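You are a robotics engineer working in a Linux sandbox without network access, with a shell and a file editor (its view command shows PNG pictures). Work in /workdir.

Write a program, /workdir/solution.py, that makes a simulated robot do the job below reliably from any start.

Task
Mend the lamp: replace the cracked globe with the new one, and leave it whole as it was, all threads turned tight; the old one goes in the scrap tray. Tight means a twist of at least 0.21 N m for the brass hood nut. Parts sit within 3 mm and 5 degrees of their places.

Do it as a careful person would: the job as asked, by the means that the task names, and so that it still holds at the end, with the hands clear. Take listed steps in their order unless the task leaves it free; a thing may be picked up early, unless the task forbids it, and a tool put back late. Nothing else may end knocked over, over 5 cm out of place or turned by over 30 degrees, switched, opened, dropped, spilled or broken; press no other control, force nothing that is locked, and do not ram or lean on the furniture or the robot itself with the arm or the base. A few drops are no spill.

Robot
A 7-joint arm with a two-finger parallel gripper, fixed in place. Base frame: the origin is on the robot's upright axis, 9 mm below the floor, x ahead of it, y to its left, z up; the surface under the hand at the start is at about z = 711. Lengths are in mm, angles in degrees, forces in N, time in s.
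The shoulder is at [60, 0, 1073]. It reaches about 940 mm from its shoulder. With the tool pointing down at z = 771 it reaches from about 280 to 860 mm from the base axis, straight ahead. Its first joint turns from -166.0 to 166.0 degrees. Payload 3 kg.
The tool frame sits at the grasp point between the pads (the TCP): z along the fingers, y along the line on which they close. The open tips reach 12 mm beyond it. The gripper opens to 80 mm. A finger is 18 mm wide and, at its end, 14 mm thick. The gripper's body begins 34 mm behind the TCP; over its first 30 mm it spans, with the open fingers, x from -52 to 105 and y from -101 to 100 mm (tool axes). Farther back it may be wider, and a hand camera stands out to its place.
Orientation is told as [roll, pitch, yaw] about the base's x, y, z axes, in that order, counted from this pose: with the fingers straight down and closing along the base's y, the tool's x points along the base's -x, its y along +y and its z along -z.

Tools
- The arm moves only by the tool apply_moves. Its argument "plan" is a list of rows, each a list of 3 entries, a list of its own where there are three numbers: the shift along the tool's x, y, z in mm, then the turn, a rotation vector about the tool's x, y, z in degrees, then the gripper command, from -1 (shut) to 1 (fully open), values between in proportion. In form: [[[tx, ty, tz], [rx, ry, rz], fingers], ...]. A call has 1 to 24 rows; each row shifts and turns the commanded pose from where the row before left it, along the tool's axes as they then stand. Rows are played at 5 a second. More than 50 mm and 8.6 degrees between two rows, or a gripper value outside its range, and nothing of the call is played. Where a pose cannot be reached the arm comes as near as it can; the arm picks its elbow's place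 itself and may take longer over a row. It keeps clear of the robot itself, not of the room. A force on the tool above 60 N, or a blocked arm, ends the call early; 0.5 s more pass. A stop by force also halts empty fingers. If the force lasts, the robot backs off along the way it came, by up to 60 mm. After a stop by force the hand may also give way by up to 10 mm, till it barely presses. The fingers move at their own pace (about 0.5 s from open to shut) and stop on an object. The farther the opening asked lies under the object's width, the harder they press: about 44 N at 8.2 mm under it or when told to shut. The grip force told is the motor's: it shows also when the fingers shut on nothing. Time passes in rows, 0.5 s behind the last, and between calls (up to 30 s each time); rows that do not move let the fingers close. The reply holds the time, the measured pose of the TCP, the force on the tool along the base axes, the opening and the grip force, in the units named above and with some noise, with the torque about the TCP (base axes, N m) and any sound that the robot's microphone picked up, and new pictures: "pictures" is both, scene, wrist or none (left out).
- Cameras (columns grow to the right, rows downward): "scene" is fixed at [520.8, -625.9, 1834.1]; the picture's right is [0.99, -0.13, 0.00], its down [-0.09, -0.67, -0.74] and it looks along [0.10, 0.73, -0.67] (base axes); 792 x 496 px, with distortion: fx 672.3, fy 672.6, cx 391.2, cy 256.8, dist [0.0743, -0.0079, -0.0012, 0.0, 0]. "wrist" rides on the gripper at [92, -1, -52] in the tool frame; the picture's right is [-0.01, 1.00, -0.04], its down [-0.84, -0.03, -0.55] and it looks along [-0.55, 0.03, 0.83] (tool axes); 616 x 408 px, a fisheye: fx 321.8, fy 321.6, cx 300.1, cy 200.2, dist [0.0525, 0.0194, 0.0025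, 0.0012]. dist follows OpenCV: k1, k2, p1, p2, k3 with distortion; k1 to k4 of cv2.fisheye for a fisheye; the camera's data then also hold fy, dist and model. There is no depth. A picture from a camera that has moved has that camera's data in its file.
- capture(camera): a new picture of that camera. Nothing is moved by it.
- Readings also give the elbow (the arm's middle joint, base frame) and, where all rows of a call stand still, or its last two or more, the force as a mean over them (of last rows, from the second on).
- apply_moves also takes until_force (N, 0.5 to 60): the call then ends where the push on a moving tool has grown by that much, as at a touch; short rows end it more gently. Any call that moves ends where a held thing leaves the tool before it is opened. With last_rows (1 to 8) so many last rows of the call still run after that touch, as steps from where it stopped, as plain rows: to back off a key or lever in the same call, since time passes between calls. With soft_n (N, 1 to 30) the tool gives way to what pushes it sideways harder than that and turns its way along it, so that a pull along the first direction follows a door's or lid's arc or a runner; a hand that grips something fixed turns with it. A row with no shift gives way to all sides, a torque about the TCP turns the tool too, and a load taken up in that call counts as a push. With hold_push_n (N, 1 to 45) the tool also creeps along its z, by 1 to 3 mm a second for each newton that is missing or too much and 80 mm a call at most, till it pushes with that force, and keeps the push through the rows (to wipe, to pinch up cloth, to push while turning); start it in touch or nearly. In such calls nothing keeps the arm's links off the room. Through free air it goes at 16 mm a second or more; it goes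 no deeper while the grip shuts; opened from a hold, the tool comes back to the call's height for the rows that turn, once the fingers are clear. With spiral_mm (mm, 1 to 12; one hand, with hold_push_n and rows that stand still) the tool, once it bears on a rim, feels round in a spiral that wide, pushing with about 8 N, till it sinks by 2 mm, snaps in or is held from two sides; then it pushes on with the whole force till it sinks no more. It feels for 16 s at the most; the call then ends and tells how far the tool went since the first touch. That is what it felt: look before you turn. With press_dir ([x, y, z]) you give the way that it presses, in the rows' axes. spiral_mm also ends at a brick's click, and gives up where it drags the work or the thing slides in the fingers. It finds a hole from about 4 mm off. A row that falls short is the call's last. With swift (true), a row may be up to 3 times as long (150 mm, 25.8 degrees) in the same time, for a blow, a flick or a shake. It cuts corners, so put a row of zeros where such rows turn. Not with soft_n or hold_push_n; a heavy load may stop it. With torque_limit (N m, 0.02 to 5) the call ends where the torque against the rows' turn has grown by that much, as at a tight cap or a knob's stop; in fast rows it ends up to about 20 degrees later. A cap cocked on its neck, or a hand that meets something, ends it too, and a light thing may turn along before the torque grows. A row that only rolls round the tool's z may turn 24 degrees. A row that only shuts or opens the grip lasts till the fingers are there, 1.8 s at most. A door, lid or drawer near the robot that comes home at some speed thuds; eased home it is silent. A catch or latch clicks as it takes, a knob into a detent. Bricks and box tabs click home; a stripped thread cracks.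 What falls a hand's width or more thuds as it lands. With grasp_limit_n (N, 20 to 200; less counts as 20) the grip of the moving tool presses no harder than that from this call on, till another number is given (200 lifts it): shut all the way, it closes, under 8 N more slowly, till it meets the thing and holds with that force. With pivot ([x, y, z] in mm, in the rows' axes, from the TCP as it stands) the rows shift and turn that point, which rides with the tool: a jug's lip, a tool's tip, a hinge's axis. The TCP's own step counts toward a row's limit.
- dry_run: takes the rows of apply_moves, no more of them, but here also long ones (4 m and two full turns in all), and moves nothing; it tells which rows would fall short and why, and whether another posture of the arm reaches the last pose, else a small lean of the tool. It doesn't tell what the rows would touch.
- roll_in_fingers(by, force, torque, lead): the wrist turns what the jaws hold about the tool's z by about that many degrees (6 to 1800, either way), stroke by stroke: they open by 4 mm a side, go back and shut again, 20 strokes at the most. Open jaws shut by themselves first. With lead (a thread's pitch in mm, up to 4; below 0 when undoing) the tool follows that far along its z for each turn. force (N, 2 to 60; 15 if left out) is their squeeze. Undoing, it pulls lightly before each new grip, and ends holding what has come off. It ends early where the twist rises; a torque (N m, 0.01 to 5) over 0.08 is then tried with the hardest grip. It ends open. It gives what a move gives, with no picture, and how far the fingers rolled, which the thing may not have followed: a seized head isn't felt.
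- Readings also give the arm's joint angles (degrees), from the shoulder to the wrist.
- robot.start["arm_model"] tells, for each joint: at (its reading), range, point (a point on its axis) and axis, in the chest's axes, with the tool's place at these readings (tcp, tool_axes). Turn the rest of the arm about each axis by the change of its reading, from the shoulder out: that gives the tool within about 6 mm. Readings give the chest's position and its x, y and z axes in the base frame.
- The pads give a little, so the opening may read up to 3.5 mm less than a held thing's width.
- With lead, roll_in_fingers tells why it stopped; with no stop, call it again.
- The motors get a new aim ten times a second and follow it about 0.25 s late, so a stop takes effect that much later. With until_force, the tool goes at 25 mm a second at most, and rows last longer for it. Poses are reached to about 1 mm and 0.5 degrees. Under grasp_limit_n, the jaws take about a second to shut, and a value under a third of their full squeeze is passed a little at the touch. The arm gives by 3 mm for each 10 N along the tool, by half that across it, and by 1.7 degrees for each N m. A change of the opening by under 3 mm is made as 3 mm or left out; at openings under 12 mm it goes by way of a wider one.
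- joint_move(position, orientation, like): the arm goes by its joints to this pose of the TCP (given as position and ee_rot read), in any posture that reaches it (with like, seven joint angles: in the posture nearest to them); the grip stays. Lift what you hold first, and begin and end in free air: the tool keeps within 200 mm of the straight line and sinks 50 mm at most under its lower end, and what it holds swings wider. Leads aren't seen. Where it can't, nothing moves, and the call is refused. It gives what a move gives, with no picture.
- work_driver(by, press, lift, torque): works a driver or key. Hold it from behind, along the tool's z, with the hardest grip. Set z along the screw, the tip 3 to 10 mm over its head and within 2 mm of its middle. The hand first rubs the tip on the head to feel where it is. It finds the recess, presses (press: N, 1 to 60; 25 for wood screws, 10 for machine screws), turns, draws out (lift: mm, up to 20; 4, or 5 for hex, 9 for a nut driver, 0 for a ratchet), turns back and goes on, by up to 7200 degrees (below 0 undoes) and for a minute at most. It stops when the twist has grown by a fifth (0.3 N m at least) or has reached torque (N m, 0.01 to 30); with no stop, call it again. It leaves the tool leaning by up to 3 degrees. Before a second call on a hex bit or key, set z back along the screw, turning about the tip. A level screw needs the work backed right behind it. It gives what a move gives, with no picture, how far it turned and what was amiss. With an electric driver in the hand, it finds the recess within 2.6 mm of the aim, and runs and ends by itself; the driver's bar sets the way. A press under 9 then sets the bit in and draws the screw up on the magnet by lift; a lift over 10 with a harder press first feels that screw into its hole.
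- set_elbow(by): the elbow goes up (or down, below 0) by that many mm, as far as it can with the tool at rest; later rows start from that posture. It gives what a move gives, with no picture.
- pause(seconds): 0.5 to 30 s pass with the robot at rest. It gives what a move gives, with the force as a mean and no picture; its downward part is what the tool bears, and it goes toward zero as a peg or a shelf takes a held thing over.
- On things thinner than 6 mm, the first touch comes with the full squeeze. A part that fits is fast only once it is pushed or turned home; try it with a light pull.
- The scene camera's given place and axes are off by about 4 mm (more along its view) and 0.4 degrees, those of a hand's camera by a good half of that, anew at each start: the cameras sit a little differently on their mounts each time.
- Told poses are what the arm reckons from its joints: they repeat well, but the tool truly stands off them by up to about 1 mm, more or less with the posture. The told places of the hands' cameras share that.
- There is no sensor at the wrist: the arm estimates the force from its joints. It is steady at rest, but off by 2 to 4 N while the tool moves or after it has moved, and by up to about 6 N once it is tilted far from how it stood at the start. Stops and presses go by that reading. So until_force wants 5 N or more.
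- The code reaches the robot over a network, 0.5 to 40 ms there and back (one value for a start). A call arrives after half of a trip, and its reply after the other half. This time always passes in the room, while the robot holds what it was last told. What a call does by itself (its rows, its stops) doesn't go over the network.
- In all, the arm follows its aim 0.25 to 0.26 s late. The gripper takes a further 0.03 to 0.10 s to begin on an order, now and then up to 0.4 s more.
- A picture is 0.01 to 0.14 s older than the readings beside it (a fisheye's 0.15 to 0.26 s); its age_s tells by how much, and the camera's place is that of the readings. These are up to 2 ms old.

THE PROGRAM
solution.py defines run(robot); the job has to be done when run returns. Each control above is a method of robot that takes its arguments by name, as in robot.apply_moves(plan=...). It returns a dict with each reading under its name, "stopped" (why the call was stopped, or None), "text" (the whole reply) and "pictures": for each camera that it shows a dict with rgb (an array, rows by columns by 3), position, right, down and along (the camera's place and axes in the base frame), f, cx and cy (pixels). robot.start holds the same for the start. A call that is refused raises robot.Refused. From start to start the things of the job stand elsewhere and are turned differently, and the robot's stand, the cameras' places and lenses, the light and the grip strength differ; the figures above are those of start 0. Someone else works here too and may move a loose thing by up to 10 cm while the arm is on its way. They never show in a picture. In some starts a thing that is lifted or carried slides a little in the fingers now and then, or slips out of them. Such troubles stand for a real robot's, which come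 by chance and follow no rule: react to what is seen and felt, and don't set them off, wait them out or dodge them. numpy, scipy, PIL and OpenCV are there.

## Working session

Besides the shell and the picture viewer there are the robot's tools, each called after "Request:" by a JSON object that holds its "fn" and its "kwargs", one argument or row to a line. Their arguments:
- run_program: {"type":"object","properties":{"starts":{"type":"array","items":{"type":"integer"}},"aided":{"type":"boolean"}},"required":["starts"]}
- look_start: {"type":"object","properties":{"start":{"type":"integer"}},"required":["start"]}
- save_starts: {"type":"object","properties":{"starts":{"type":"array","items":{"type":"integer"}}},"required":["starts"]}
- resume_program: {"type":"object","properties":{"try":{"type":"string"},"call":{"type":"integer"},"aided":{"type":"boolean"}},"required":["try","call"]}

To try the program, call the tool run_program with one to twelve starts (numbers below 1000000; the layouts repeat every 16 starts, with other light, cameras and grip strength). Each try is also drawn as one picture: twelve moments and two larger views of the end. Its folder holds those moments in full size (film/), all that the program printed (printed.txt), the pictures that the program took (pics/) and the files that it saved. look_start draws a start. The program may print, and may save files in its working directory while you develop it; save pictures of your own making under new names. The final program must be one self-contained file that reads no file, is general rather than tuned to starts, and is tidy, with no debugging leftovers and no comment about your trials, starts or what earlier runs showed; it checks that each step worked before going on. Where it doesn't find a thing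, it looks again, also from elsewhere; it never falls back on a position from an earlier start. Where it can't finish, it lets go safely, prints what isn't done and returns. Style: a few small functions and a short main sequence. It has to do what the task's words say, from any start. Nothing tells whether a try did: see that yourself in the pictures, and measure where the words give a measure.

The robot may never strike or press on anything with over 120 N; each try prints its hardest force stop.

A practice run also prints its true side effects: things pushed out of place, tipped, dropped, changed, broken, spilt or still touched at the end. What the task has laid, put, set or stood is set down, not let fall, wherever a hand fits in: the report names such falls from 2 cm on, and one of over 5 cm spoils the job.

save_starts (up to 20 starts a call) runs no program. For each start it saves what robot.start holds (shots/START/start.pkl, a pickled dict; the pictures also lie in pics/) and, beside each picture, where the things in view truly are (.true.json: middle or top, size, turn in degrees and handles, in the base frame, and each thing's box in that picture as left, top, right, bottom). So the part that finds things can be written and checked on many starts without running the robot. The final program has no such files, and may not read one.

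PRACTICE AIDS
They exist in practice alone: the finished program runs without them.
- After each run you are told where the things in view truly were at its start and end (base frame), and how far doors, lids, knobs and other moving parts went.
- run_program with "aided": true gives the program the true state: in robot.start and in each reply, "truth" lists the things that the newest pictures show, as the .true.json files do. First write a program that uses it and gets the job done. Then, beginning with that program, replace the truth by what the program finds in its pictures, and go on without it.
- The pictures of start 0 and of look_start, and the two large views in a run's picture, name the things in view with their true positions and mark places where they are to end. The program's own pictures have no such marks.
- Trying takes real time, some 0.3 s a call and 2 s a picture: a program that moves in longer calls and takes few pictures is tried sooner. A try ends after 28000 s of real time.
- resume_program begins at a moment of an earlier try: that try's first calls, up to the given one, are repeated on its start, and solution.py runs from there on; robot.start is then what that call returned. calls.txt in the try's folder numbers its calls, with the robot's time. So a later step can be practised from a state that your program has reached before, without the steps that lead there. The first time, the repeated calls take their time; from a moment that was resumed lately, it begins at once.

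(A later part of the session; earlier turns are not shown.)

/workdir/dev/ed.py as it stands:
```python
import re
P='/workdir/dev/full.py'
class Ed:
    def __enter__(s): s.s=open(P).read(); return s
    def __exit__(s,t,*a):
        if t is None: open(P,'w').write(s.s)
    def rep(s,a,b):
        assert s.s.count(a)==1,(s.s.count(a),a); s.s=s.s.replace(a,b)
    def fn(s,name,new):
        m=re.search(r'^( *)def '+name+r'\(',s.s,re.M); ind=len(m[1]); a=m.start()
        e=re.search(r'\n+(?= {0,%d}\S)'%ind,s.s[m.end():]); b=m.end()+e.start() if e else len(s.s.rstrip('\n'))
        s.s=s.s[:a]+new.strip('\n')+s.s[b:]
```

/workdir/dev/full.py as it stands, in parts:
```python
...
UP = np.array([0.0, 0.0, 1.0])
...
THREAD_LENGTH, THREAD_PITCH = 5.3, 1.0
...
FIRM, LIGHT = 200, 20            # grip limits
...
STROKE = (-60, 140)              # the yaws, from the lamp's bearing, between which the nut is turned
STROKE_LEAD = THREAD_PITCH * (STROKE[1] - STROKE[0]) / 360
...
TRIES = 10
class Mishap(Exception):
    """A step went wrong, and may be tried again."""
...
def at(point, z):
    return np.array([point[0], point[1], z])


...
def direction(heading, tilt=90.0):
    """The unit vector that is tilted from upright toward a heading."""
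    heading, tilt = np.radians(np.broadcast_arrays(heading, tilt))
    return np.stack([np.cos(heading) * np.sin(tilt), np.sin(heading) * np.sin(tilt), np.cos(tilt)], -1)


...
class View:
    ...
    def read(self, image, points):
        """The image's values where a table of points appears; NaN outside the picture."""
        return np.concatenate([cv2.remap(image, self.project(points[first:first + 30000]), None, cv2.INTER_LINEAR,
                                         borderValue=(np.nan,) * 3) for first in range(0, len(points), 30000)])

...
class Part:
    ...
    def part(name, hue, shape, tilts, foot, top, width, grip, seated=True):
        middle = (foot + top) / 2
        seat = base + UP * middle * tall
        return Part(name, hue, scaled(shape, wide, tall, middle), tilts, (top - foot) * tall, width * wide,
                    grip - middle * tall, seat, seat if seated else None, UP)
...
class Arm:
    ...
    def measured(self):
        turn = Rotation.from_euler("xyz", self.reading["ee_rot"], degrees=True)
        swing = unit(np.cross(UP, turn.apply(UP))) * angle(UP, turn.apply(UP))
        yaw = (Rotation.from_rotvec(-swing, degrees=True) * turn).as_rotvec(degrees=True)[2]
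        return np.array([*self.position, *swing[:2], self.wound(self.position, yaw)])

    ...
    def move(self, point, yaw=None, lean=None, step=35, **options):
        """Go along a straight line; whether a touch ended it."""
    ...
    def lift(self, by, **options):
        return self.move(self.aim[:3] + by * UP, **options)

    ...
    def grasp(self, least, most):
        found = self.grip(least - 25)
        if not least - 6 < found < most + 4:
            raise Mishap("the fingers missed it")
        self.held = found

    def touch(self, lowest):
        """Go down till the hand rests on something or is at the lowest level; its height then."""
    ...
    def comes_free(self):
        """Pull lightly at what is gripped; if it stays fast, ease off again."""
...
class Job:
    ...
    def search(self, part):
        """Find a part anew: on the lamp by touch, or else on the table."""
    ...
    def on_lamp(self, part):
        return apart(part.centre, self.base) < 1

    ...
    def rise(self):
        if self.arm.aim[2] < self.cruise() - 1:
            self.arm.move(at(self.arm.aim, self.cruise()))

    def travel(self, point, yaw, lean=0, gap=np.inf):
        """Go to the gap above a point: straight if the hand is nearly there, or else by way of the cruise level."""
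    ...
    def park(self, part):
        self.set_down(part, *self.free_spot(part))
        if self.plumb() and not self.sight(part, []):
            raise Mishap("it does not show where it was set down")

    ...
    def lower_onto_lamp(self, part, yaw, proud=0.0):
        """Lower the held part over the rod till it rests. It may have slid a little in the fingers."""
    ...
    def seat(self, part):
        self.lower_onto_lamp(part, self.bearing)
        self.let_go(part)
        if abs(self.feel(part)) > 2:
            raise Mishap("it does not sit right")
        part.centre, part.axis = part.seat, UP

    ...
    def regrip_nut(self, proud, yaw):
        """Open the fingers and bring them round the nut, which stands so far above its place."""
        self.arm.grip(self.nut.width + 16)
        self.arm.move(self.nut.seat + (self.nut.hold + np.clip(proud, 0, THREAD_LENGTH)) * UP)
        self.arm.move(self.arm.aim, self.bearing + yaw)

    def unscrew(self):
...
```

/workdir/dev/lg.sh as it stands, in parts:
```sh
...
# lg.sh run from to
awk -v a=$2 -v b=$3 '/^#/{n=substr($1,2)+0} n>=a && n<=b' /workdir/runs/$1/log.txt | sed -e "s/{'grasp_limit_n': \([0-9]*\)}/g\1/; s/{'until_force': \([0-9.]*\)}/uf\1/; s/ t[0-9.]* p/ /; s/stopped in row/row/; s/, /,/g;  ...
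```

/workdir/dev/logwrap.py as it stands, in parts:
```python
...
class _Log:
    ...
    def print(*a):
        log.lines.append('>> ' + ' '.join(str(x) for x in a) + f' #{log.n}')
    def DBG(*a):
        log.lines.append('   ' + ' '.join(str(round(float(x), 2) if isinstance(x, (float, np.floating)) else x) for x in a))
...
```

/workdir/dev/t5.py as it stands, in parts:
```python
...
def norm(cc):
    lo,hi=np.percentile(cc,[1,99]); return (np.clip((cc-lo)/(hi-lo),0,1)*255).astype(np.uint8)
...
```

```bash
cd /workdir/dev && cp full.py full_v023.py && python3 - <<'EOF'
from ed import Ed
with Ed() as e:
    e.rep('''step=3, until_force=6)''', '''step=2, until_force=6)''')
    e.rep('''    def grip(self, width, force=FIRM):''', '''    def unwind(self):
        """A strong lean may turn the wrist over. If so, go up, and by the joints back to the first posture."""
        start = self.robot.start
        if abs(self.reading["joint angles"][4]) > 90:
            with suppress(Mishap):
                self.move(at(self.aim, start["position"][2]))
            self.reading = self.robot.joint_move(position=start["position"], orientation=start["ee_rot"],
                                                 like=start["joint angles"])
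            self.aim, self.lean = self.measured(), 0

    def grip(self, width, force=FIRM):''')
    e.rep('''(12, 12, np.inf, 12, 12, 15)):
            self.rise()''', '''(12, 12, np.inf, 12, 12, 15)):
            if not lean:
                arm.unwind()
            self.rise()''')
    e.rep('''        if part is self.nut and self.on_lamp(part):
            self.unscrew()''', '''        arm.move(at(2 * grasp[0] - arm.position, arm.aim[2]))  # make up for the arm's sideways error
        if part is self.nut and self.on_lamp(part):
            self.unscrew()''')
    e.rep('''self.arm.lift(50, step=10)''', '''self.arm.lift(40, step=10)''')
    e.rep('''    def lower_onto_lamp(self, part, yaw, proud=0.0):
        """Lower the held part over the rod till it rests. It may have slid a little in the fingers."""
        level = part.seat[2] + part.hold + proud
        self.travel(part.seat, yaw)
        high = self.arm.touch(level - 5) - level
''', '''    def lower_onto_lamp(self, part, yaw, shift=0):
        """Lower the held part over the rod till it rests. It may have slid a little in the fingers."""
        point = part.seat + part.hold * UP + shift
        self.travel(point, yaw)
        high = self.arm.touch(point[2] - 5) - point[2]
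''')
    e.rep('''    def screw_on(self, nut):
        arm = self.arm
        self.lower_onto_lamp(nut, self.bearing + STROKE[1], THREAD_LENGTH)
        arm.lift(-2)
        arm.move(arm.aim, self.bearing + STROKE[0])
        arm.lift(1)
        if arm.comes_free():
            raise Mishap("its thread did not catch")
        proud = THREAD_LENGTH - STROKE_LEAD
''', '''    def start_thread(self):
        """Turn the nut backward so that it settles on the rod, then forward. If it does not catch, try beside."""
        arm = self.arm
        for nudge in [0, *2 * direction([0, 180, 60, 240, 120, 300] + self.bearing)]:
            self.lower_onto_lamp(self.nut, self.bearing + STROKE[0], nudge + THREAD_LENGTH * UP)
            for yaw in reversed(STROKE):
                arm.touch(arm.aim[2] - 8)
                arm.lift(-2)
                arm.move(arm.aim, self.bearing + yaw)
            arm.lift(1)
            if not arm.comes_free():
                return
        raise Mishap("its thread did not catch")

    def screw_on(self, nut):
        self.start_thread()
        arm, proud = self.arm, THREAD_LENGTH - STROKE_LEAD
''')
EOF
python3 -c "import full" && cat full.py logwrap.py > ../solution.py; cat sum.py
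```

```text
"""sum.py RUNPREFIX: one line per run from the aided log"""
import sys,re,glob,ast,numpy as np
for f in sorted(glob.glob(f'/workdir/runs/{sys.argv[1]}_*/log.txt')):
    s=open(f).read(); first={}; last={}
    for k,v in re.findall(r'\|([a-z ]+) (\(\[.*?\))',s):
        v=ast.literal_eval(v); first.setdefault(k,v); last[k]=v
    d=lambda a,b:np.abs(np.subtract(last[a][0],first[b][0])).max()
    ok=max(d('new globe','cracked globe'),d('lamp hood','lamp hood'),d('brass hood nut','brass hood nut'))<=2
    msgs=[m.replace('Trying the ','').replace(' again','').replace('it slipped out of the fingers','slip') for m in re.findall(r'>> (.*)',s)]
    print(f.split('/')[3],'OK ' if ok else 'BAD',[m[:75] for m in msgs if 'mended' not in m][:14])
```

Request:
{"fn": "run_program", "kwargs": {
  "starts": [128,134,139,129,130,140],
  "aided": true
}}

```text
start 128: the program ran to its end; ended at 649 s after 417 calls; force stops 0; side effects: none; picture: runs/024_start128/film.png
truly, at the start (base frame, mm): new globe middle [641.0, 189.0, 747.0], turned -40.0 degrees; lamp hood middle [628.0, 452.0, 914.0], turned -79.0 degrees; brass hood nut middle [628.0, 452.0, 936.0], turned -79.0 degrees; cracked globe middle [628.0, 452.0, 871.0], turned -79.0 degrees; scrap tray top [525.0, 643.0, 715.0], turned -73.0 degrees
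truly, at the end (base frame, mm): new globe middle [628.0, 452.0, 871.0], turned -21.0 degrees; lamp hood middle [629.0, 452.0, 914.0], turned -81.0 degrees; brass hood nut middle [628.0, 452.0, 936.0], turned 96.0 degrees; cracked globe middle [528.0, 647.0, 751.0], turned -63.0 degrees; scrap tray top [525.0, 643.0, 715.0], turned -73.0 degrees
['The lamp is mended, and the cracked globe is in the scrap'] real 609

start 134: the program ran to its end; ended at 651 s after 434 calls; force stops 0; side effects: none; picture: runs/024_start134/film.png
truly, at the start (base frame, mm): new globe middle [755.0, 238.0, 688.0], turned 147.0 degrees; lamp hood middle [662.0, 340.0, 838.0], turned -57.0 degrees; brass hood nut middle [662.0, 340.0, 857.0], turned -57.0 degrees; cracked globe middle [662.0, 340.0, 799.0], turned -57.0 degrees; scrap tray top [478.0, 604.0, 659.0], turned -65.0 degrees
truly, at the end (base frame, mm): new globe middle [663.0, 341.0, 799.0], turned 65.0 degrees; lamp hood middle [663.0, 341.0, 838.0], turned -57.0 degrees; brass hood nut middle [662.0, 340.0, 857.0], turned 98.0 degrees; cracked globe middle [480.0, 607.0, 692.0], turned -30.0 degrees; scrap tray top [478.0, 604.0, 659.0], turned -65.0 degrees; leaflet middle [965.0, 348.0, 779.0], turned -63.0 degrees
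['The lamp is mended, and the cracked globe is in the scrap'] real 599

start 139: the program ran to its end; ended at 714 s after 473 calls; force stops 4, the hardest at 77 N; side effects: none; picture: runs/024_start139/film.png
truly, at the start (base frame, mm): new globe middle [614.0, 319.0, 703.0], turned -35.0 degrees; lamp hood middle [546.0, 565.0, 852.0], turned -38.0 degrees; brass hood nut middle [546.0, 565.0, 872.0], turned -38.0 degrees; cracked globe middle [546.0, 565.0, 813.0], turned -38.0 degrees; scrap tray top [343.0, 676.0, 674.0], turned -53.0 degrees
truly, at the end (base frame, mm): new globe middle [546.0, 565.0, 813.0], turned -15.0 degrees; lamp hood middle [546.0, 565.0, 852.0], turned -38.0 degrees; brass hood nut middle [546.0, 565.0, 872.0], turned -35.0 degrees; cracked globe middle [348.0, 676.0, 706.0], turned -19.0 degrees; scrap tray top [343.0, 676.0, 674.0], turned -53.0 degrees
['The lamp is mended, and the cracked globe is in the scrap'] real 616

start 129: the program ran to its end; ended at 647 s after 442 calls; force stops 0; side effects: none; picture: runs/024_start129/film.png
truly, at the start (base frame, mm): new globe middle [620.0, 170.0, 783.0], turned -15.0 degrees; lamp hood middle [630.0, 358.0, 939.0], turned -50.0 degrees; brass hood nut middle [630.0, 358.0, 960.0], turned -50.0 degrees; cracked globe middle [630.0, 358.0, 899.0], turned -50.0 degrees; scrap tray top [531.0, 660.0, 753.0], turned -18.0 degrees
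truly, at the end (base frame, mm): new globe middle [631.0, 358.0, 899.0], turned -13.0 degrees; lamp hood middle [631.0, 358.0, 939.0], turned -43.0 degrees; brass hood nut middle [630.0, 358.0, 960.0], turned -130.0 degrees; cracked globe middle [530.0, 659.0, 787.0], turned -57.0 degrees; scrap tray top [531.0, 660.0, 753.0], turned -18.0 degrees
['The lamp is mended, and the cracked globe is in the scrap'] real 637

start 130: the program ran to its end; ended at 639 s after 414 calls; force stops 0; side effects: none; picture: runs/024_start130/film.png
truly, at the start (base frame, mm): new globe middle [662.0, -168.0, 716.0], turned -168.0 degrees; lamp hood middle [644.0, -33.0, 872.0], turned -91.0 degrees; brass hood nut middle [644.0, -33.0, 892.0], turned -91.0 degrees; cracked globe middle [644.0, -33.0, 831.0], turned -91.0 degrees; scrap tray top [594.0, 157.0, 686.0], turned -53.0 degrees
truly, at the end (base frame, mm): new globe middle [644.0, -33.0, 831.0], turned -132.0 degrees; lamp hood middle [644.0, -33.0, 872.0], turned -81.0 degrees; brass hood nut middle [644.0, -33.0, 892.0], turned -170.0 degrees; cracked globe middle [599.0, 155.0, 720.0], turned -98.0 degrees; scrap tray top [594.0, 157.0, 686.0], turned -53.0 degrees; scrap tray middle [594.0, 157.0, 699.0], turned -53.0 degrees
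['The lamp is mended, and the cracked globe is in the scrap'] real 566

start 140: the program ran to its end; ended at 586 s after 368 calls; force stops 0; side effects: none; picture: runs/024_start140/film.png
truly, at the start (base frame, mm): new globe middle [581.0, -158.0, 816.0], turned 88.0 degrees; lamp hood middle [713.0, -20.0, 999.0], turned -85.0 degrees; brass hood nut middle [713.0, -20.0, 1023.0], turned -85.0 degrees; cracked globe middle [713.0, -20.0, 952.0], turned -85.0 degrees; scrap tray top [695.0, 342.0, 781.0], turned -45.0 degrees
truly, at the end (base frame, mm): new globe middle [713.0, -21.0, 952.0], turned 97.0 degrees; lamp hood middle [713.0, -21.0, 999.0], turned -85.0 degrees; brass hood nut middle [713.0, -20.0, 1023.0], turned -134.0 degrees; cracked globe middle [706.0, 350.0, 821.0], turned -51.0 degrees; scrap tray top [695.0, 342.0, 781.0], turned -45.0 degrees
['The lamp is mended, and the cracked globe is in the scrap'] real 529
```

```bash
cd /workdir/dev && python3 sum.py 024; for s in 128 129 130 134 139 140; do echo $s $(grep -h 'high ' ../runs/024_start$s/log.txt | sed 's/high//' | tr -s ' \n' ' '); done
cat > sh.sh <<'EOF'
#!/bin/bash
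# sh.sh run from to [w]: compact log
awk -v a=$2 -v b=$3 '/^#/{n=substr($1,2)+0} n>=a && n<=b' /workdir/runs/$1/log.txt | grep -v "seconds" | sed -E "s/^#([0-9]+) ([^ ]*>)?([a-z_<]+>+[a-z_]+) /\1 \3 /; s/<lambda>>//; s/\{.*\}//; s/ t[0-9.]+ p/ /; s/'stops so far: [0-9]+, the hardest at [0-9]+ N',? ?//; s/\[\]//; s/, /,/g; s/brass hood //; s/lamp hood/hood/; s/ Tz[-0-9.]*//; s/\/[0-9.]+ / /; s/stopped in//; s/the force on the tool passed its/force/; s/\(the readings are from after the stop\)//; s/  +/ /g" | if [ -z "$Q" ]; then sed -E 's/ q\[.*//'; else cat; fi | cut -c1-${4:-150}
EOF
chmod +x sh.sh; grep 'passed its limit' ../runs/024_start139/log.txt | cut -c1-60
```

```text
024_start128 OK  ['hood: it does not go down into its place. #236']
024_start129 OK  ['hood: it does not go down into its place. #235']
024_start130 OK  ['nut: slip. #128']
024_start134 OK  ['hood: it does not go down into its place. #229']
024_start139 OK  ['nut: the arm stopped: stopped in row 7: the force on the tool passed its li', 'nut: the arm stopped: stopped in row 2: the force on the tool passed its li', 'nut: the arm stopped: stopped in row 2: the force on the tool passed its li', 'nut: the arm stopped: stopped in row 2: the force on the tool passed its li', 'nut: slip. #350']
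024_start140 OK  []
128 new globe 0.71 hood 10.83 hood 0.83 nut 5.61
129 new globe 0.82 hood 14.07 hood 2.47 nut 1.3
130 new globe 0.8 hood 0.51 nut -0.33
134 new globe 1.38 hood 26.56 hood 0.66 nut -0.39
139 new globe 0.98 hood 0.28 nut 3.12 nut -0.78
140 new globe 1.57 hood 0.38 nut 0.54
#342 <lambda>>screw_on>start_thread  t507.6 p[541.8, 549.2, 
>> Trying the nut again: the arm stopped: stopped in row 7: 
#344 set_down>travel>rise  t508.8 p[541.3, 548.5, 883.6] [0.
>> Trying the nut again: the arm stopped: stopped in row 2: 
#346 set_down>travel>rise  t510.2 p[541.1, 548.3, 883.6] [0.
>> Trying the nut again: the arm stopped: stopped in row 2: 
#348 set_down>travel>rise  t511.7 p[541.0, 548.2, 883.6] [0.
>> Trying the nut again: the arm stopped: stopped in row 2: 
```

```bash
cd /workdir/dev && Q=1 ./sh.sh 024_start139 322 354 190; ./sh.sh 024_start134 221 229; ./sh.sh 024_start128 228 236; ./sh.sh 024_start129 227 235
```

```text
322 take [441.5,443.2,685.0] [0.1,0.0,50.2] F[1.1,-0.7,1.0] w42.9 q[37,48,10,111,-20,21,13]
323 take [441.8,444.6,685.0] [0.1,0.0,50.2] F[0.8,-1.4,0.7] w42.9 q[37,48,10,111,-20,21,13]
324 grasp>grip [441.8,444.7,684.9] [0.1,0.0,50.2] F[0.9,-1.2,0.5] w21.1 |nut ([441,445,678],27,1) q[37,48,10,111,-20,21,13]
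325 take>lift [441.1,444.4,725.9] [0.1,0.0,50.2] F[0.0,-0.7,-0.8] w21.1 |nut ([441,445,719],27,1) q[36,42,11,114,-19,24,12]
326 travel>rise [440.7,443.7,930.0] [0.2,0.0,50.2] F[-1.0,-0.2,-0.6] w21.1 |nut ([440,444,923],27,1) q[29,17,21,118,-8,45,4]
327 lower_onto_lamp>travel [543.3,561.8,930.0] [0.0,-0.2,-10.6] F[-0.8,-2.3,-0.3] w21.1 |nut ([543,563,923],-34,1) q[43,43,8,75,-6,61,63]
328 lower_onto_lamp>touch [545.1,562.6,887.9] [0.3,-0.4,-10.5] F[2.9,0.3,1.3] w21.1 [' row 24: touch'] |nut ([544,564,881],-34,2) q[43,46,8,76,-7,57,63]
329 touch>lift [545.3,562.9,887.7] [0.2,-0.2,-10.5] F[3.4,0.3,5.1] w21.1 |nut ([545,564,881],-34,1) q[43,46,8,75,-7,57,63]
330 lower_onto_lamp>touch [544.9,562.6,888.2] [0.0,-0.1,-10.5] F[3.4,0.4,1.9] w21.1 |nut ([544,564,881],-34,1) q[43,46,8,75,-7,57,63]
 high nut 3.12
331 start_thread>touch [546.3,563.8,883.9] [0.0,-0.3,-10.5] F[6.3,3.0,1.5] w21.1 [' row 5: touch'] |nut ([546,565,877],-34,0) q[43,47,7,75,-7,57,63]
332 touch>lift [546.3,563.8,883.9] [0.1,-0.3,-10.6] F[8.1,4.1,5.4] w21.1 q[43,47,7,75,-7,57,63]
333 start_thread>touch [546.3,563.8,883.9] [0.1,-0.2,-10.6] F[13.5,11.6,-3.4] w21.1 q[43,47,8,75,-7,57,63]
334 start_thread>lift [546.3,563.8,883.9] [0.1,-0.1,-10.6] F[12.5,11.2,-1.5] w21.1 q[43,47,8,75,-7,57,63]
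335 screw_on>start_thread [559.1,565.3,883.9] [-0.8,1.0,-171.9] F[38.5,26.1,-5.8] w17.8 |nut ([545,564,877],-32,2) q[22,55,39,71,-35,62,-123]
336 start_thread>touch [559.3,565.8,885.5] [-0.9,1.9,-171.1] F[5.2,3.8,-0.7] w17.5 [' row 4: touch'] |nut ([545,564,878],-31,3) q[22,55,38,72,-36,62,-123]
337 touch>lift [559.3,566.1,883.5] [-0.4,0.2,-171.0] F[6.1,3.3,2.0] w17.5 |nut ([545,564,877],-31,2) q[23,56,38,70,-35,64,-124]
338 start_thread>touch [559.3,566.2,883.7] [-0.6,0.2,-170.8] F[4.9,2.0,0.2] w17.5 [' row 4: touch'] q[23,56,39,70,-35,64,-125]
339 touch>lift [559.3,566.2,883.5] [-0.2,0.0,-171.1] F[6.0,3.0,4.3] w17.5 |nut ([545,564,877],-31,1) q[23,56,38,69,-35,64,-124]
340 start_thread>touch [559.3,566.1,883.6] [-0.1,0.1,-171.2] F[7.3,4.3,-0.1] w17.5 |nut ([545,564,877],-32,2) q[23,56,38,69,-35,64,-124]
341 start_thread>lift [559.3,566.1,883.5] [-0.1,0.1,-171.1] F[6.6,3.7,2.8] w17.5 q[23,56,38,69,-35,64,-124]
342 screw_on>start_thread [541.8,549.2,883.1] [1.2,2.4,74.5] F[-5.2,-6.7,6.3] w17.2 [' row 7: force limit at 64 N '] |nut ([546,565,876],-146,0) q[34,48,20,76,-17,61,-17]
>> Trying the nut again: the arm stopped: row 7: force limit at 64 N ; the commanded pose is now the measured one. #342
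#343 dry every row is in reach
 choose 10 [441.08 442.36 687.3 ] 49 0.0 1 59
344 travel>rise [541.3,548.5,883.6] [0.7,2.6,74.2] F[3.4,1.3,-1.8] w15.8 [' row 2: force limit at 65 N '] |nut ([546,565,876],-150,0) q[34,47,20,76,-17,61,-16]
>> Trying the nut again: the arm stopped: row 2: force limit at 65 N ; the commanded pose is now the measured one. #344
#345 dry every row is in reach
 choose 10 [441.08 442.36 687.3 ] 49 0.0 1 59
346 travel>rise [541.1,548.3,883.6] [0.6,2.3,74.2] F[6.0,6.2,-4.5] w15.8 [' row 2: force limit at 77 N '] |nut ([546,565,876],-151,0) q[34,47,20,77,-17,60,-16]
>> Trying the nut again: the arm stopped: row 2: force limit at 77 N ; the commanded pose is now the measured one. #346
#347 dry every row is in reach
 choose 10 [441.08 442.36 687.3 ] 49 0.0 1 59
348 travel>rise [541.0,548.2,883.6] [0.5,2.5,74.0] F[4.5,1.8,-3.4] w15.5 [' row 2: force limit at 73 N '] |nut ([546,565,876],-152,0) q[34,47,20,77,-17,60,-16]
>> Trying the nut again: the arm stopped: row 2: force limit at 73 N ; the commanded pose is now the measured one. #348
#349 dry every row is in reach
 choose 10 [441.08 442.36 687.3 ] 49 0.0 1 59
350 travel>rise [541.8,549.1,931.6] [-0.1,0.0,74.1] F[0.1,0.8,0.6] w0.0 [' row 2: the held thing left the tool'] |nut ([546,565,876],153,0) q[33,42,21,79,-16,61,-17]
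>> Trying the nut again: it slipped out of the fingers. #350
351 grip [541.7,548.8,931.6] [-0.1,0.0,74.1] F[0.1,-0.4,0.5] w42.9 q[33,42,21,79,-16,61,-17]
352 feel>travel [545.2,563.3,929.1] [0.0,0.0,49.2] F[-1.4,-0.2,1.0] w42.9 q[37,45,16,74,-13,62,6]
353 feel>grip [545.2,563.3,929.0] [0.0,0.0,49.3] F[-1.4,-0.4,1.1] w9.6 q[37,45,16,74,-13,62,6]
354 feel>touch [545.4,563.4,896.1] [0.0,0.1,49.3] F[-0.4,-0.3,1.7] w9.6 [' row 21: touch'] q[37,47,16,75,-13,59,6]
221 take [436.1,213.1,680.7] [0.2,-0.1,29.9] F[0.7,-1.2,-0.7] w52.7
222 take [435.8,212.3,680.6] [0.2,-0.1,29.9] F[0.3,-1.2,0.1] w52.7
223 grasp>grip [435.8,212.3,680.6] [0.2,-0.1,29.9] F[0.3,-1.4,0.3] w31.7
224 take>lift [435.6,211.5,728.7] [0.2,-0.1,29.9] F[1.0,0.1,-2.5] w31.7 |hood ([436,212,715],-56,0)
225 travel>rise [435.2,212.4,914.9] [0.2,0.0,29.9] F[1.3,0.4,-2.0] w31.7 |hood ([436,213,901],-56,0)
226 lower_onto_lamp>travel [663.1,340.7,915.3] [-0.2,-0.1,29.4] F[0.6,-1.8,-0.8] w31.7 |hood ([664,341,902],-57,1)
227 lower_onto_lamp>touch [663.2,340.1,876.9] [-0.2,-0.1,29.4] F[0.3,-0.6,0.7] w31.7 [' row 22: touch'] |hood ([663,341,864],-57,1)
228 touch>lift [663.2,340.0,876.9] [-0.2,-0.2,29.4] F[-1.2,-1.6,6.2] w31.7
229 lower_onto_lamp>touch [663.1,340.0,876.7] [-0.2,-0.1,29.4] F[0.8,-0.3,0.2] w31.7 |hood ([663,341,863],-57,1)
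 high hood 26.56
>> Trying the hood again: it does not go down into its place. #229
228 grasp>grip [425.2,289.4,738.2] [-0.1,0.0,39.6] F[-1.6,1.1,2.7] w32.9
229 take>lift [425.3,289.1,789.6] [0.0,0.0,39.6] F[0.0,1.8,-0.7] w32.9 |hood ([425,290,775],-79,0)
230 travel>rise [424.9,289.0,995.2] [0.0,0.0,39.7] F[-0.3,1.1,0.0] w32.9 |hood ([425,290,981],-79,0)
231 lower_onto_lamp>travel [630.2,450.6,995.0] [0.3,0.0,38.1] F[-1.4,1.0,1.0] w32.9 |hood ([630,452,981],-80,0)
232 lower_onto_lamp>touch [629.2,451.2,957.0] [0.3,0.0,38.1] F[-0.2,1.4,0.5] w32.9 [' row 22: touch'] |hood ([629,452,943],-80,0)
233 touch>lift [629.0,451.2,953.6] [-0.1,-0.1,38.1] F[-0.9,1.4,1.7] w32.9 |hood ([629,452,939],-80,0)
234 lower_onto_lamp>touch [628.7,451.4,938.7] [-0.1,-0.1,38.2] F[0.1,1.0,2.1] w32.9 [' row 12: touch'] |hood ([629,452,924],-80,0)
235 touch>lift [628.7,451.4,938.7] [0.0,-0.1,38.2] F[-3.3,0.1,7.0] w32.9
236 lower_onto_lamp>touch [628.8,451.4,938.7] [0.0,-0.1,38.2] F[-2.2,1.1,2.6] w32.9
 high hood 10.83
>> Trying the hood again: it does not go down into its place. #236
227 take [423.3,387.7,775.6] [-0.1,-0.1,49.7] F[-0.4,0.8,0.1] w53.8
228 grasp>grip [423.4,387.7,775.6] [-0.1,-0.1,49.7] F[-0.4,0.7,0.0] w31.9 |hood ([423,388,761],-29,0)
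229 take>lift [423.0,387.7,825.1] [-0.1,-0.1,49.6] F[-1.8,-0.8,-1.3] w31.9 |hood ([423,387,811],-29,0)
230 travel>rise [424.2,387.5,1019.5] [0.0,0.0,49.7] F[-2.6,1.4,1.3] w31.9 |hood ([424,387,1005],-26,0)
231 lower_onto_lamp>travel [628.5,359.2,1019.0] [0.2,0.0,31.8] F[-1.5,-0.9,0.9] w31.9 |hood ([628,359,1004],-44,0)
232 lower_onto_lamp>touch [629.8,358.1,971.8] [0.1,-0.1,31.7] F[1.0,-1.8,0.5] w31.9 |hood ([629,358,958],-44,0)
233 lower_onto_lamp>touch [629.7,358.5,967.1] [-0.1,-0.3,31.7] F[-0.1,-1.2,0.8] w31.9 [' row 6: touch'] |hood ([630,358,953],-44,0)
234 touch>lift [629.7,358.4,967.0] [-0.2,-0.4,31.7] F[1.1,-2.8,4.3] w31.9
235 lower_onto_lamp>touch [629.7,358.5,967.1] [-0.1,-0.3,31.7] F[2.4,-1.8,-0.5] w31.9
 high hood 14.07
>> Trying the hood again: it does not go down into its place. #235
```

```bash
cd /workdir/runs && grep -rhoE "changed by as much[^']*commanded[^']*" --include=*.txt . | sed -E 's/[0-9.]+/N/g' | sort | uniq -c | head; cd ../dev; cat > drift.py <<'EOF'
import sys, glob, re, numpy as np
np.set_printoptions(precision=1, suppress=True, linewidth=250)
for d in sorted(glob.glob('/workdir/runs/'+sys.argv[1]+'*')):
    log = open(d+'/log.txt').read().split('\n')
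    lam = [(i,l) for i,l in enumerate(log) if l.startswith('   lamp')]
    v = np.array(re.search(r'\[(.*?)\]', lam[-1][1]).group(1).split(), float); out=[]
    for key in ('unscrew', 'screw_on>regrip', 'tighten'):
        ps=[np.array(re.search(r' p\[(.*?)\]', l).group(1).split(','), float)[:2]-v[:2] for l in log[lam[-1][0]:] if key in l[:50] and ' p[' in l]
        if ps: out.append(f'{key} {np.mean(ps,0)} sd {np.std(ps,0)}')
    print(d[-12:], *out)
EOF
python3 drift.py 023; python3 drift.py 024
```

```text
     16 changed by as much as was asked; the commanded pose now lies on the row
023_start128 unscrew [-0.4  0. ] sd [1.3 0.2]
023_start129 unscrew [ 0.1 -0.3] sd [0.5 0.3] screw_on>regrip [-0.5 -0.3] sd [0.5 0.4] tighten [-0.6 -0.3] sd [0.4 0.5]
023_start130 unscrew [-0.2  0.1] sd [0.7 0.5] screw_on>regrip [0.3 0. ] sd [0.3 0.3] tighten [ 0.2 -0.2] sd [0.4 0.3]
023_start131 unscrew [-0.2 -0.1] sd [1.3 0.4] screw_on>regrip [0.3 0.4] sd [0.3 0.3] tighten [0.1 0.4] sd [0.3 0.3]
023_start132 unscrew [0.4 0.1] sd [0.2 0.3] screw_on>regrip [-0.3 -0.3] sd [0.5 0.2] tighten [-0.1 -0.2] sd [0.3 0.4]
023_start133 unscrew [-0.1 -0.1] sd [0.5 0.2] screw_on>regrip [-0.7 -0.5] sd [0.5 0.4] tighten [-0.6 -0.3] sd [0.4 0.4]
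023_start134 unscrew [-0.2 -0.2] sd [0.7 0.2]
023_start135 unscrew [ 0.2 -0.1] sd [0.3 0.6] screw_on>regrip [-0.2 -0.7] sd [0.2 0.5] tighten [-0.5 -0.4] sd [0.3 0.5]
023_start136 unscrew [-0.1  0. ] sd [0.7 0.3] screw_on>regrip [0.  0.4] sd [0.3 0.3] tighten [-0.3  0.4] sd [0.2 0.3]
023_start137 unscrew [0.1 0.1] sd [0.4 0.3] screw_on>regrip [ 0.6 -0.2] sd [0.5 0.3] tighten [ 0.5 -0.1] sd [0.3 0.4]
023_start138 unscrew [0.1 0.2] sd [0.7 0.3] screw_on>regrip [ 0.2 -0. ] sd [0.3 0.3] tighten [ 0.2 -0.2] sd [0.3 0.2]
023_start139 unscrew [0.2 0.3] sd [0.6 0.3]
024_start128 unscrew [-0.2  0.1] sd [1.1 0.2] screw_on>regrip [0.5 0. ] sd [0.9 0.3] tighten [ 0.4 -0.1] sd [0.5 0.3]
024_start129 unscrew [ 0.  -0.3] sd [0.7 0.3] screw_on>regrip [-0.6  0.3] sd [0.7 0.5] tighten [-0.6  0.2] sd [0.7 0.4]
024_start130 unscrew [-0.   0.2] sd [0.5 0.5] screw_on>regrip [0.2 0.2] sd [0.3 0.3] tighten [ 0.4 -0.1] sd [0.2 0.2]
024_start134 unscrew [-0.4 -0.2] sd [0.9 0.3] screw_on>regrip [ 0.  -0.4] sd [0.3 0.2] tighten [-0.3 -0.3] sd [0.3 0.2]
024_start139 unscrew [0.1 0.3] sd [0.8 0.3] screw_on>regrip [-0.1 -0.1] sd [0.4 0.3] tighten [-0.1 -0.3] sd [0.2 0.3]
024_start140 unscrew [-0.2 -0. ] sd [0.5 0.5] screw_on>regrip [-0.7 -0.7] sd [0.5 0.5] tighten [-0.8 -0.6] sd [0.3 0.2]
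```

```bash
cd /workdir/dev; cat > trim.py <<'EOF'
import sys, glob, re, numpy as np
np.set_printoptions(precision=1, suppress=True, linewidth=250)
P=lambda l:np.array(re.search(r' p\[(.*?)\]', l).group(1).split(','), float)[:2]
for d in sorted(glob.glob('/workdir/runs/'+sys.argv[1]+'*')):
    log = open(d+'/log.txt').read().split('\n'); out=[]
    for i,l in enumerate(log):
        if "take {'until_force" in l:
            c=[x for x in log[i-6:i] if x.startswith('   choose')]
            if not c: continue
            c=np.array(re.search(r'\[(.*?)\]', c[-1]).group(1).split(), float)[:2]
            if np.abs(P(l)-c).max()<8: out.append(f'{P(l)-c}>{P(log[i+2])-c}')
    print(d[-12:], *out)
EOF
python3 trim.py 024; python3 inhand2.py 024 | head -10; for p in 017 019 021 023 024; do for d in ../runs/${p}_*; do n=$(grep -n 'high hood' $d/log.txt | head -1 | cut -d: -f1); [ -n "$n" ] && echo -n "$(sed -n "$((n-12)),$((n))p" $d/log.txt | grep -c 'lower_onto_lamp>touch.*: touch') "; done; echo; done
```

```text
024_start128 [-0.  -0.4]>[-0.3 -0.7] [0.2 0.4]>[0.1 0.3] [0.3 1. ]>[-0.3 -0.1] [0.8 0.9]>[-0.1 -0.6]
024_start129 [-2.3  0.5]>[-0.5 -0.1] [-1.4  1.4]>[-0.3  0.2] [-1.   1.5]>[0.1 0.6] [-2.1  1.7]>[ 0.3 -0.2]
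024_start130 [-0.1  0. ]>[-0.1  0.1] [-0.4  0.1]>[-0.4  0. ] [-0.1  0.2]>[-0.2  0.1] [0.1 0.6]>[-0.3 -0.3]
024_start134 [-0.7 -0.5]>[ 0.2 -0.5] [-0.1  0.8]>[-0.4  0. ] [0.1 0.7]>[ 0.3 -0.3] [-0.1  0.5]>[-0.4  0.2]
024_start139 [-0.3  0.6]>[-0.1  0.1] [0.4 1.2]>[-0.4  0.6] [0.3 1.6]>[-0.1  0.2] [-0.3 -1.1]>[-0.   0.4]
024_start140 [-0.5  0. ]>[-0.5 -0.1] [-0.2  0.8]>[-0.3 -0.6] [-0.5 -0.5]>[-0.   0.6]
nut 6 inhand, arm part, vision part, radial err at lamp: mean [0.46, -0.11, 0.57, 0.05] sd [0.3, 0.27, 0.31, 0.63]
[[-0.   0.9  0.4  0.5  0.2  0.8]
 [-0.5  0.2 -0.3 -0.2  0.3 -0.1]
 [ 0.5  0.7  0.7  0.8 -0.1  0.9]
 [ 1.1  0.2  0.1 -0.3 -1.   0.2]]
hood 6 inhand, arm part, vision part, radial err at lamp: mean [-0.29, -0.07, -0.22, 0.09] sd [0.45, 0.23, 0.53, 0.51]
[[-0.6  0.5 -0.  -0.8 -0.5 -0.2]
 [ 0.3 -0.  -0.2 -0.3  0.2 -0.3]
 [-0.9  0.6  0.2 -0.5 -0.7  0.1]
 [-0.  -0.6  0.   0.2  1.1 -0.1]]
1 2 1 1 1 2 2 2 1 
0 2 4 2 1 0 
1 1 2 1 1 1 
2 2 2 1 0 1 1 1 1 1 1 1 
2 1 1 1 2 1 
```

```bash
cd /workdir/dev && python3 - <<'EOF'
from ed import Ed
with Ed() as e:
    e.rep('''    def unwind(self):''', '''    def trim(self):
        """Make up for what the hand stands beside its aim."""
        self.move(at(2 * self.aim[:3] - self.position, self.aim[2]))

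    def unwind(self):''')
    e.rep('''        arm.move(at(2 * grasp[0] - arm.position, arm.aim[2]))  # make up for the arm's sideways error
''', '''        arm.trim()
''')
    e.fn('lower_onto_lamp', '''    def lower_onto_lamp(self, part, yaw, proud=0.0):
        """Lower the held part over the rod, feeling round if it stays high. It may have slid a little in the fingers."""
        arm, level = self.arm, part.seat[2] + part.hold + proud
        self.travel(part.seat, yaw)
        arm.touch(arm.aim[2] - 12)
        arm.trim()
        for place in arm.aim[:2] + NUDGES:
            arm.move(at(place, arm.aim[2]))
            high = arm.touch(level - 5) - level
            DBG("high", part.name, high)
            if high < 2.5:
                return
        if high > 9:
            raise Mishap("it does not go down into its place")
''')
    e.rep('''SEEN = 0.4 ''', '''NUDGES = [(0, 0), (2, 0), (1, 1.7), (-1, 1.7), (-2, 0), (-1, -1.7), (1, -1.7), (0, 0)]
SEEN = 0.4 ''')
    e.fn('start_thread', '''    def start_thread(self):
        arm = self.arm
        self.lower_onto_lamp(self.nut, self.bearing + STROKE[1], THREAD_LENGTH)
        for yaw in (np.mean(STROKE), STROKE[0]):
            arm.touch(arm.aim[2] - 6)
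            arm.lift(-2)
            arm.move(arm.aim, self.bearing + yaw)
        arm.lift(1)
        if arm.comes_free():
            raise Mishap("its thread did not catch")
''')
    e.fn('unscrew', '''    def unscrew(self):
        """Turn the nut off, trying before the first stroke and after each whether it is free."""
        for stroke in range(-1, 24):
            self.regrip_nut(self.nut.centre[2] - self.nut.seat[2] + stroke * STROKE_LEAD, STROKE[0])
            self.arm.grip(0)
            self.arm.move(self.arm.aim, self.bearing + STROKE[stroke >= 0])
            if self.arm.comes_free():
                return
        raise Mishap("it does not come off the rod")
''')
    e.rep('''        for _ in range(TRIES):
            try:
                if self.arm.held:
                    self.park(part)
''', '''        for attempt in range(TRIES):
            try:
                if self.arm.held and self.arm.comes_free():
                    self.park(part)
                elif attempt:
                    self.arm.grip(part.width + 20)
''')
    e.rep('''                if not self.arm.held:
                    self.arm.grip(part.width + 20)
''', '')
EOF
python3 -c "import full" && cat full.py logwrap.py > ../solution.py
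```

```text
(no output)
```

Request:
{"fn": "run_program", "kwargs": {
  "starts": [128,134,139,129,141,142,143,144,145,146],
  "aided": true
}}

```text
start 128: the program ran to its end; ended at 609 s after 400 calls; force stops 0; side effects: none; picture: runs/025_start128/film.png
truly, at the start (base frame, mm): new globe middle [641.0, 189.0, 747.0], turned -40.0 degrees; lamp hood middle [628.0, 452.0, 914.0], turned -79.0 degrees; brass hood nut middle [628.0, 452.0, 936.0], turned -79.0 degrees; cracked globe middle [628.0, 452.0, 871.0], turned -79.0 degrees; scrap tray top [525.0, 643.0, 715.0], turned -73.0 degrees
truly, at the end (base frame, mm): new globe middle [628.0, 452.0, 871.0], turned -20.0 degrees; lamp hood middle [628.0, 452.0, 914.0], turned -80.0 degrees; brass hood nut middle [628.0, 452.0, 936.0], turned 100.0 degrees; cracked globe middle [526.0, 649.0, 751.0], turned -63.0 degrees; scrap tray top [525.0, 643.0, 715.0], turned -73.0 degrees
['The lamp is mended, and the cracked globe is in the scrap'] real 599

start 134: the program ran to its end; ended at 629 s after 433 calls; force stops 0; side effects: none; picture: runs/025_start134/film.png
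truly, at the start (base frame, mm): new globe middle [755.0, 238.0, 688.0], turned 147.0 degrees; lamp hood middle [662.0, 340.0, 838.0], turned -57.0 degrees; brass hood nut middle [662.0, 340.0, 857.0], turned -57.0 degrees; cracked globe middle [662.0, 340.0, 799.0], turned -57.0 degrees; scrap tray top [478.0, 604.0, 659.0], turned -65.0 degrees
truly, at the end (base frame, mm): new globe middle [663.0, 341.0, 799.0], turned 67.0 degrees; lamp hood middle [663.0, 340.0, 838.0], turned -56.0 degrees; brass hood nut middle [662.0, 340.0, 857.0], turned -64.0 degrees; cracked globe middle [481.0, 608.0, 692.0], turned -30.0 degrees; scrap tray top [478.0, 604.0, 659.0], turned -65.0 degrees; leaflet middle [965.0, 348.0, 779.0], turned -63.0 degrees
['The lamp is mended, and the cracked globe is in the scrap'] real 612

start 139: the program ran to its end; ended at 594 s after 388 calls; force stops 0; side effects: none; picture: runs/025_start139/film.png
truly, at the start (base frame, mm): new globe middle [614.0, 319.0, 703.0], turned -35.0 degrees; lamp hood middle [546.0, 565.0, 852.0], turned -38.0 degrees; brass hood nut middle [546.0, 565.0, 872.0], turned -38.0 degrees; cracked globe middle [546.0, 565.0, 813.0], turned -38.0 degrees; scrap tray top [343.0, 676.0, 674.0], turned -53.0 degrees
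truly, at the end (base frame, mm): new globe middle [545.0, 565.0, 813.0], turned -16.0 degrees; lamp hood middle [546.0, 565.0, 852.0], turned -37.0 degrees; brass hood nut middle [546.0, 565.0, 872.0], turned -20.0 degrees; cracked globe middle [347.0, 675.0, 706.0], turned -19.0 degrees; scrap tray top [343.0, 676.0, 674.0], turned -53.0 degrees
['The lamp is mended, and the cracked globe is in the scrap'] real 550

start 129: the program ran to its end; ended at 614 s after 424 calls; force stops 0; side effects: none; picture: runs/025_start129/film.png
truly, at the start (base frame, mm): new globe middle [620.0, 170.0, 783.0], turned -15.0 degrees; lamp hood middle [630.0, 358.0, 939.0], turned -50.0 degrees; brass hood nut middle [630.0, 358.0, 960.0], turned -50.0 degrees; cracked globe middle [630.0, 358.0, 899.0], turned -50.0 degrees; scrap tray top [531.0, 660.0, 753.0], turned -18.0 degrees
truly, at the end (base frame, mm): new globe middle [630.0, 358.0, 899.0], turned -23.0 degrees; lamp hood middle [631.0, 357.0, 939.0], turned -52.0 degrees; brass hood nut middle [630.0, 358.0, 960.0], turned 47.0 degrees; cracked globe middle [532.0, 659.0, 787.0], turned -27.0 degrees; scrap tray top [531.0, 660.0, 753.0], turned -18.0 degrees
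['The lamp is mended, and the cracked globe is in the scrap'] real 620

start 141: the program ran to its end; ended at 703 s after 507 calls; force stops 0; side effects: none; picture: runs/025_start141/film.png
truly, at the start (base frame, mm): new globe middle [573.0, 336.0, 868.0], turned -38.0 degrees; lamp hood middle [451.0, 445.0, 1053.0], turned -38.0 degrees; brass hood nut middle [451.0, 445.0, 1077.0], turned -38.0 degrees; cracked globe middle [451.0, 445.0, 1005.0], turned -38.0 degrees; scrap tray top [253.0, 523.0, 832.0], turned -76.0 degrees
truly, at the end (base frame, mm): new globe middle [452.0, 446.0, 1005.0], turned 11.0 degrees; lamp hood middle [452.0, 445.0, 1053.0], turned -19.0 degrees; brass hood nut middle [451.0, 445.0, 1077.0], turned 100.0 degrees; cracked globe middle [260.0, 525.0, 872.0], turned -17.0 degrees; scrap tray top [253.0, 523.0, 832.0], turned -76.0 degrees
['The lamp is mended, and the cracked globe is in the scrap'] real 664

start 142: the program ran to its end; ended at 790 s after 551 calls; force stops 0; side effects: none; picture: runs/025_start142/film.png
truly, at the start (base frame, mm): new globe middle [319.0, -679.0, 837.0], turned 36.0 degrees; lamp hood middle [395.0, -557.0, 1012.0], turned -129.0 degrees; brass hood nut middle [395.0, -557.0, 1035.0], turned -129.0 degrees; cracked globe middle [395.0, -557.0, 966.0], turned -129.0 degrees; scrap tray top [595.0, -282.0, 803.0], turned -103.0 degrees
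truly, at the end (base frame, mm): new globe middle [396.0, -558.0, 966.0], turned 55.0 degrees; lamp hood middle [396.0, -557.0, 1012.0], turned -130.0 degrees; brass hood nut middle [395.0, -557.0, 1035.0], turned -69.0 degrees; cracked globe middle [604.0, -285.0, 841.0], turned -98.0 degrees; scrap tray top [595.0, -282.0, 803.0], turned -103.0 degrees
['The lamp is mended, and the cracked globe is in the scrap'] real 734

start 143: the program ran to its end; ended at 607 s after 407 calls; force stops 0; side effects: none; picture: runs/025_start143/film.png
truly, at the start (base frame, mm): new globe middle [756.0, 265.0, 709.0], turned -14.0 degrees; lamp hood middle [685.0, 370.0, 880.0], turned -48.0 degrees; brass hood nut middle [685.0, 370.0, 902.0], turned -48.0 degrees; cracked globe middle [685.0, 370.0, 835.0], turned -48.0 degrees; scrap tray top [413.0, 465.0, 676.0], turned -57.0 degrees
truly, at the end (base frame, mm): new globe middle [686.0, 370.0, 835.0], turned -104.0 degrees; lamp hood middle [686.0, 370.0, 880.0], turned -47.0 degrees; brass hood nut middle [685.0, 370.0, 902.0], turned -44.0 degrees; cracked globe middle [417.0, 468.0, 713.0], turned -26.0 degrees; scrap tray top [413.0, 465.0, 676.0], turned -57.0 degrees
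['The lamp is mended, and the cracked globe is in the scrap'] real 612

start 144: the program ran to its end; ended at 592 s after 389 calls; force stops 0; side effects: none; picture: runs/025_start144/film.png
truly, at the start (base frame, mm): new globe middle [641.0, 189.0, 747.0], turned -40.0 degrees; lamp hood middle [628.0, 452.0, 914.0], turned -79.0 degrees; brass hood nut middle [628.0, 452.0, 936.0], turned -79.0 degrees; cracked globe middle [628.0, 452.0, 871.0], turned -79.0 degrees; scrap tray top [525.0, 643.0, 715.0], turned -73.0 degrees
truly, at the end (base frame, mm): new globe middle [629.0, 452.0, 871.0], turned -20.0 degrees; lamp hood middle [629.0, 452.0, 914.0], turned -80.0 degrees; brass hood nut middle [628.0, 452.0, 936.0], turned 88.0 degrees; cracked globe middle [530.0, 647.0, 751.0], turned -63.0 degrees; scrap tray top [527.0, 645.0, 715.0], turned -74.0 degrees
['The lamp is mended, and the cracked globe is in the scrap'] real 571

start 145: the program ran to its end; ended at 633 s after 424 calls; force stops 0; side effects: none; picture: runs/025_start145/film.png
truly, at the start (base frame, mm): new globe middle [620.0, 170.0, 783.0], turned -15.0 degrees; lamp hood middle [630.0, 358.0, 939.0], turned -50.0 degrees; brass hood nut middle [630.0, 358.0, 960.0], turned -50.0 degrees; cracked globe middle [630.0, 358.0, 899.0], turned -50.0 degrees; scrap tray top [531.0, 660.0, 753.0], turned -18.0 degrees
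truly, at the end (base frame, mm): new globe middle [630.0, 358.0, 899.0], turned 8.0 degrees; lamp hood middle [630.0, 358.0, 939.0], turned -52.0 degrees; brass hood nut middle [630.0, 358.0, 960.0], turned 72.0 degrees; cracked globe middle [535.0, 654.0, 787.0], turned -28.0 degrees; scrap tray top [531.0, 660.0, 753.0], turned -18.0 degrees
['The lamp is mended, and the cracked globe is in the scrap'] real 612

start 146: the program ran to its end; ended at 624 s after 432 calls; force stops 0; side effects: none; picture: runs/025_start146/film.png
truly, at the start (base frame, mm): new globe middle [662.0, -168.0, 716.0], turned -168.0 degrees; lamp hood middle [644.0, -33.0, 872.0], turned -91.0 degrees; brass hood nut middle [644.0, -33.0, 892.0], turned -91.0 degrees; cracked globe middle [644.0, -33.0, 831.0], turned -91.0 degrees; scrap tray top [594.0, 157.0, 686.0], turned -53.0 degrees
truly, at the end (base frame, mm): new globe middle [644.0, -32.0, 831.0], turned -132.0 degrees; lamp hood middle [644.0, -33.0, 872.0], turned -87.0 degrees; brass hood nut middle [644.0, -33.0, 892.0], turned 53.0 degrees; cracked globe middle [591.0, 157.0, 720.0], turned -101.0 degrees; scrap tray top [594.0, 157.0, 686.0], turned -53.0 degrees
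['The lamp is mended, and the cracked globe is in the scrap'] real 639
```

```bash
cd /workdir/dev; python3 sum.py 025; cat > hi.sh <<'EOF'
#!/bin/bash
for d in /workdir/runs/$1_*; do echo ${d##*start} $(grep -h '   high \|   feel ' $d/log.txt | awk '{k=$1 $2; v=sprintf("%.1f",$NF); if(k!=p) printf " %s:", substr($1,1,1) substr($2,1,3); printf " %s", v; p=k}') tw $(grep -h '   twists' $d/log.txt | awk '{print $3}') maxF $(python3 - $d <<'PY'
import re,sys,numpy as np
L=[l for l in open(sys.argv[1]+'/log.txt') if ' F[' in l]
F=np.array([re.search(r' F\[(.*?)\]',l).group(1).split(',') for l in L],float); n=np.linalg.norm(F,axis=1); print(round(n.max()), *L[n.argmax()].split()[:2])
PY
); done
EOF
chmod +x hi.sh; ./hi.sh 025; cat tw.py | head -30
```

```text
025_start128 OK  []
025_start129 OK  []
025_start134 OK  []
025_start139 OK  []
025_start141 OK  []
025_start142 OK  []
025_start143 OK  []
025_start144 OK  []
025_start145 OK  []
025_start146 OK  []
128 fnut: -4.1 hnew: 0.1 fnew: -0.1 hhoo: 0.7 fhoo: -0.3 hnut: 0.1 fnut: -0.0 tw 0.47 maxF 11 #41 measure_lamp>touch>lift
129 fnut: 3.8 hnew: 1.1 fnew: -0.0 hhoo: 0.2 fhoo: -0.1 hnut: 1.2 fnut: -0.2 tw 0.29 maxF 11 #259 feel>touch>lift
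134 fnut: 6.6 hnew: 0.6 fnew: 0.2 hhoo: 0.4 fhoo: 0.2 hnut: 3.6 4.7 4.7 3.8 -0.7 fnut: 0.1 tw 0.35 maxF 14 #310 screw_on>start_thread>comes_free
139 fnut: 8.2 hnew: 1.1 fnew: 0.2 hhoo: 0.6 fhoo: -0.1 hnut: -0.1 fnut: -0.1 tw 0.47 maxF 10 #251 lower_onto_lamp>touch>lift
141 fnut: 10.1 hnew: 0.5 fnew: 0.3 fhoo: -7.6 hhoo: -0.6 fhoo: 0.1 hnut: 2.8 2.8 2.8 2.8 2.8 2.8 2.8 2.8 fnut: 0.1 tw 0.31 maxF 12 #109 take>unscrew>comes_free
142 fnut: 13.9 hnew: 0.7 fnew: 0.2 hhoo: 0.1 fhoo: -0.1 fnut: -7.3 hnut: 1.7 fnut: -0.1 -0.2 tw 0.21 0.43 maxF 13 #102 take>unscrew>comes_free
143 fnut: 4.2 hnew: 0.6 fnew: 0.3 hhoo: 0.5 fhoo: -0.0 hnut: 2.1 fnut: -0.1 tw 0.45 maxF 11 #53 take>unscrew>comes_free
144 fnut: 13.4 hnew: 0.6 fnew: 0.4 hhoo: 0.5 fhoo: 0.3 hnut: 0.1 fnut: 0.1 tw 0.5 maxF 12 #307 <lambda>>screw_on
145 fnut: 9.8 fnew: -8.1 hnew: 0.9 fnew: 0.2 hhoo: 0.3 fhoo: -0.1 hnut: 0.8 fnut: 0.1 tw 0.45 maxF 11 #66 take>unscrew>comes_free
146 fnut: 2.2 hnew: 0.7 fnew: 0.1 hhoo: 0.4 fhoo: -0.2 hnut: 0.5 fnut: -0.2 tw 0.35 maxF 11 #54 take>unscrew>comes_free
import sys,re,glob,numpy as np
np.set_printoptions(precision=2,linewidth=250,suppress=True)
for f in sorted(glob.glob(f'/workdir/runs/{sys.argv[1]}/log.txt')):
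    Ls=open(f).read().split('\n'); I=[i for i,l in enumerate(Ls) if l.startswith('   twists')]
    if not I: continue
    yaw=None; R=[]
    for l in Ls[:I[-1]]:
        m=re.search(r'nut \(\[.*?\], (-?\d+)',l); yaw=int(m[1]) if m else yaw
        if 'tighten>regrip' in l: R=[]
        if 'tighten>twist' in l: m=re.search(r'Tz(\S+) w(\S+)/(\S+)',l); R.append([*map(float,m.groups()),yaw])
    R=np.array(R); print(f.split('/')[3],'F',R[-1,2],'turned',(R[11,3]-R[-1,3]+20)%360-20,'T',' '.join(f'{100*x:.0f}' for x in R[:12,0]),'|',' '.join(f'{100*x:.0f}' for x in R[12:,0]))
    if len(sys.argv)>2: print('  yaw',' '.join(f'{x:.0f}' for x in R[11:,3]),'\n  w',' '.join(f'{x:.1f}' for x in R[12:,1]))
```

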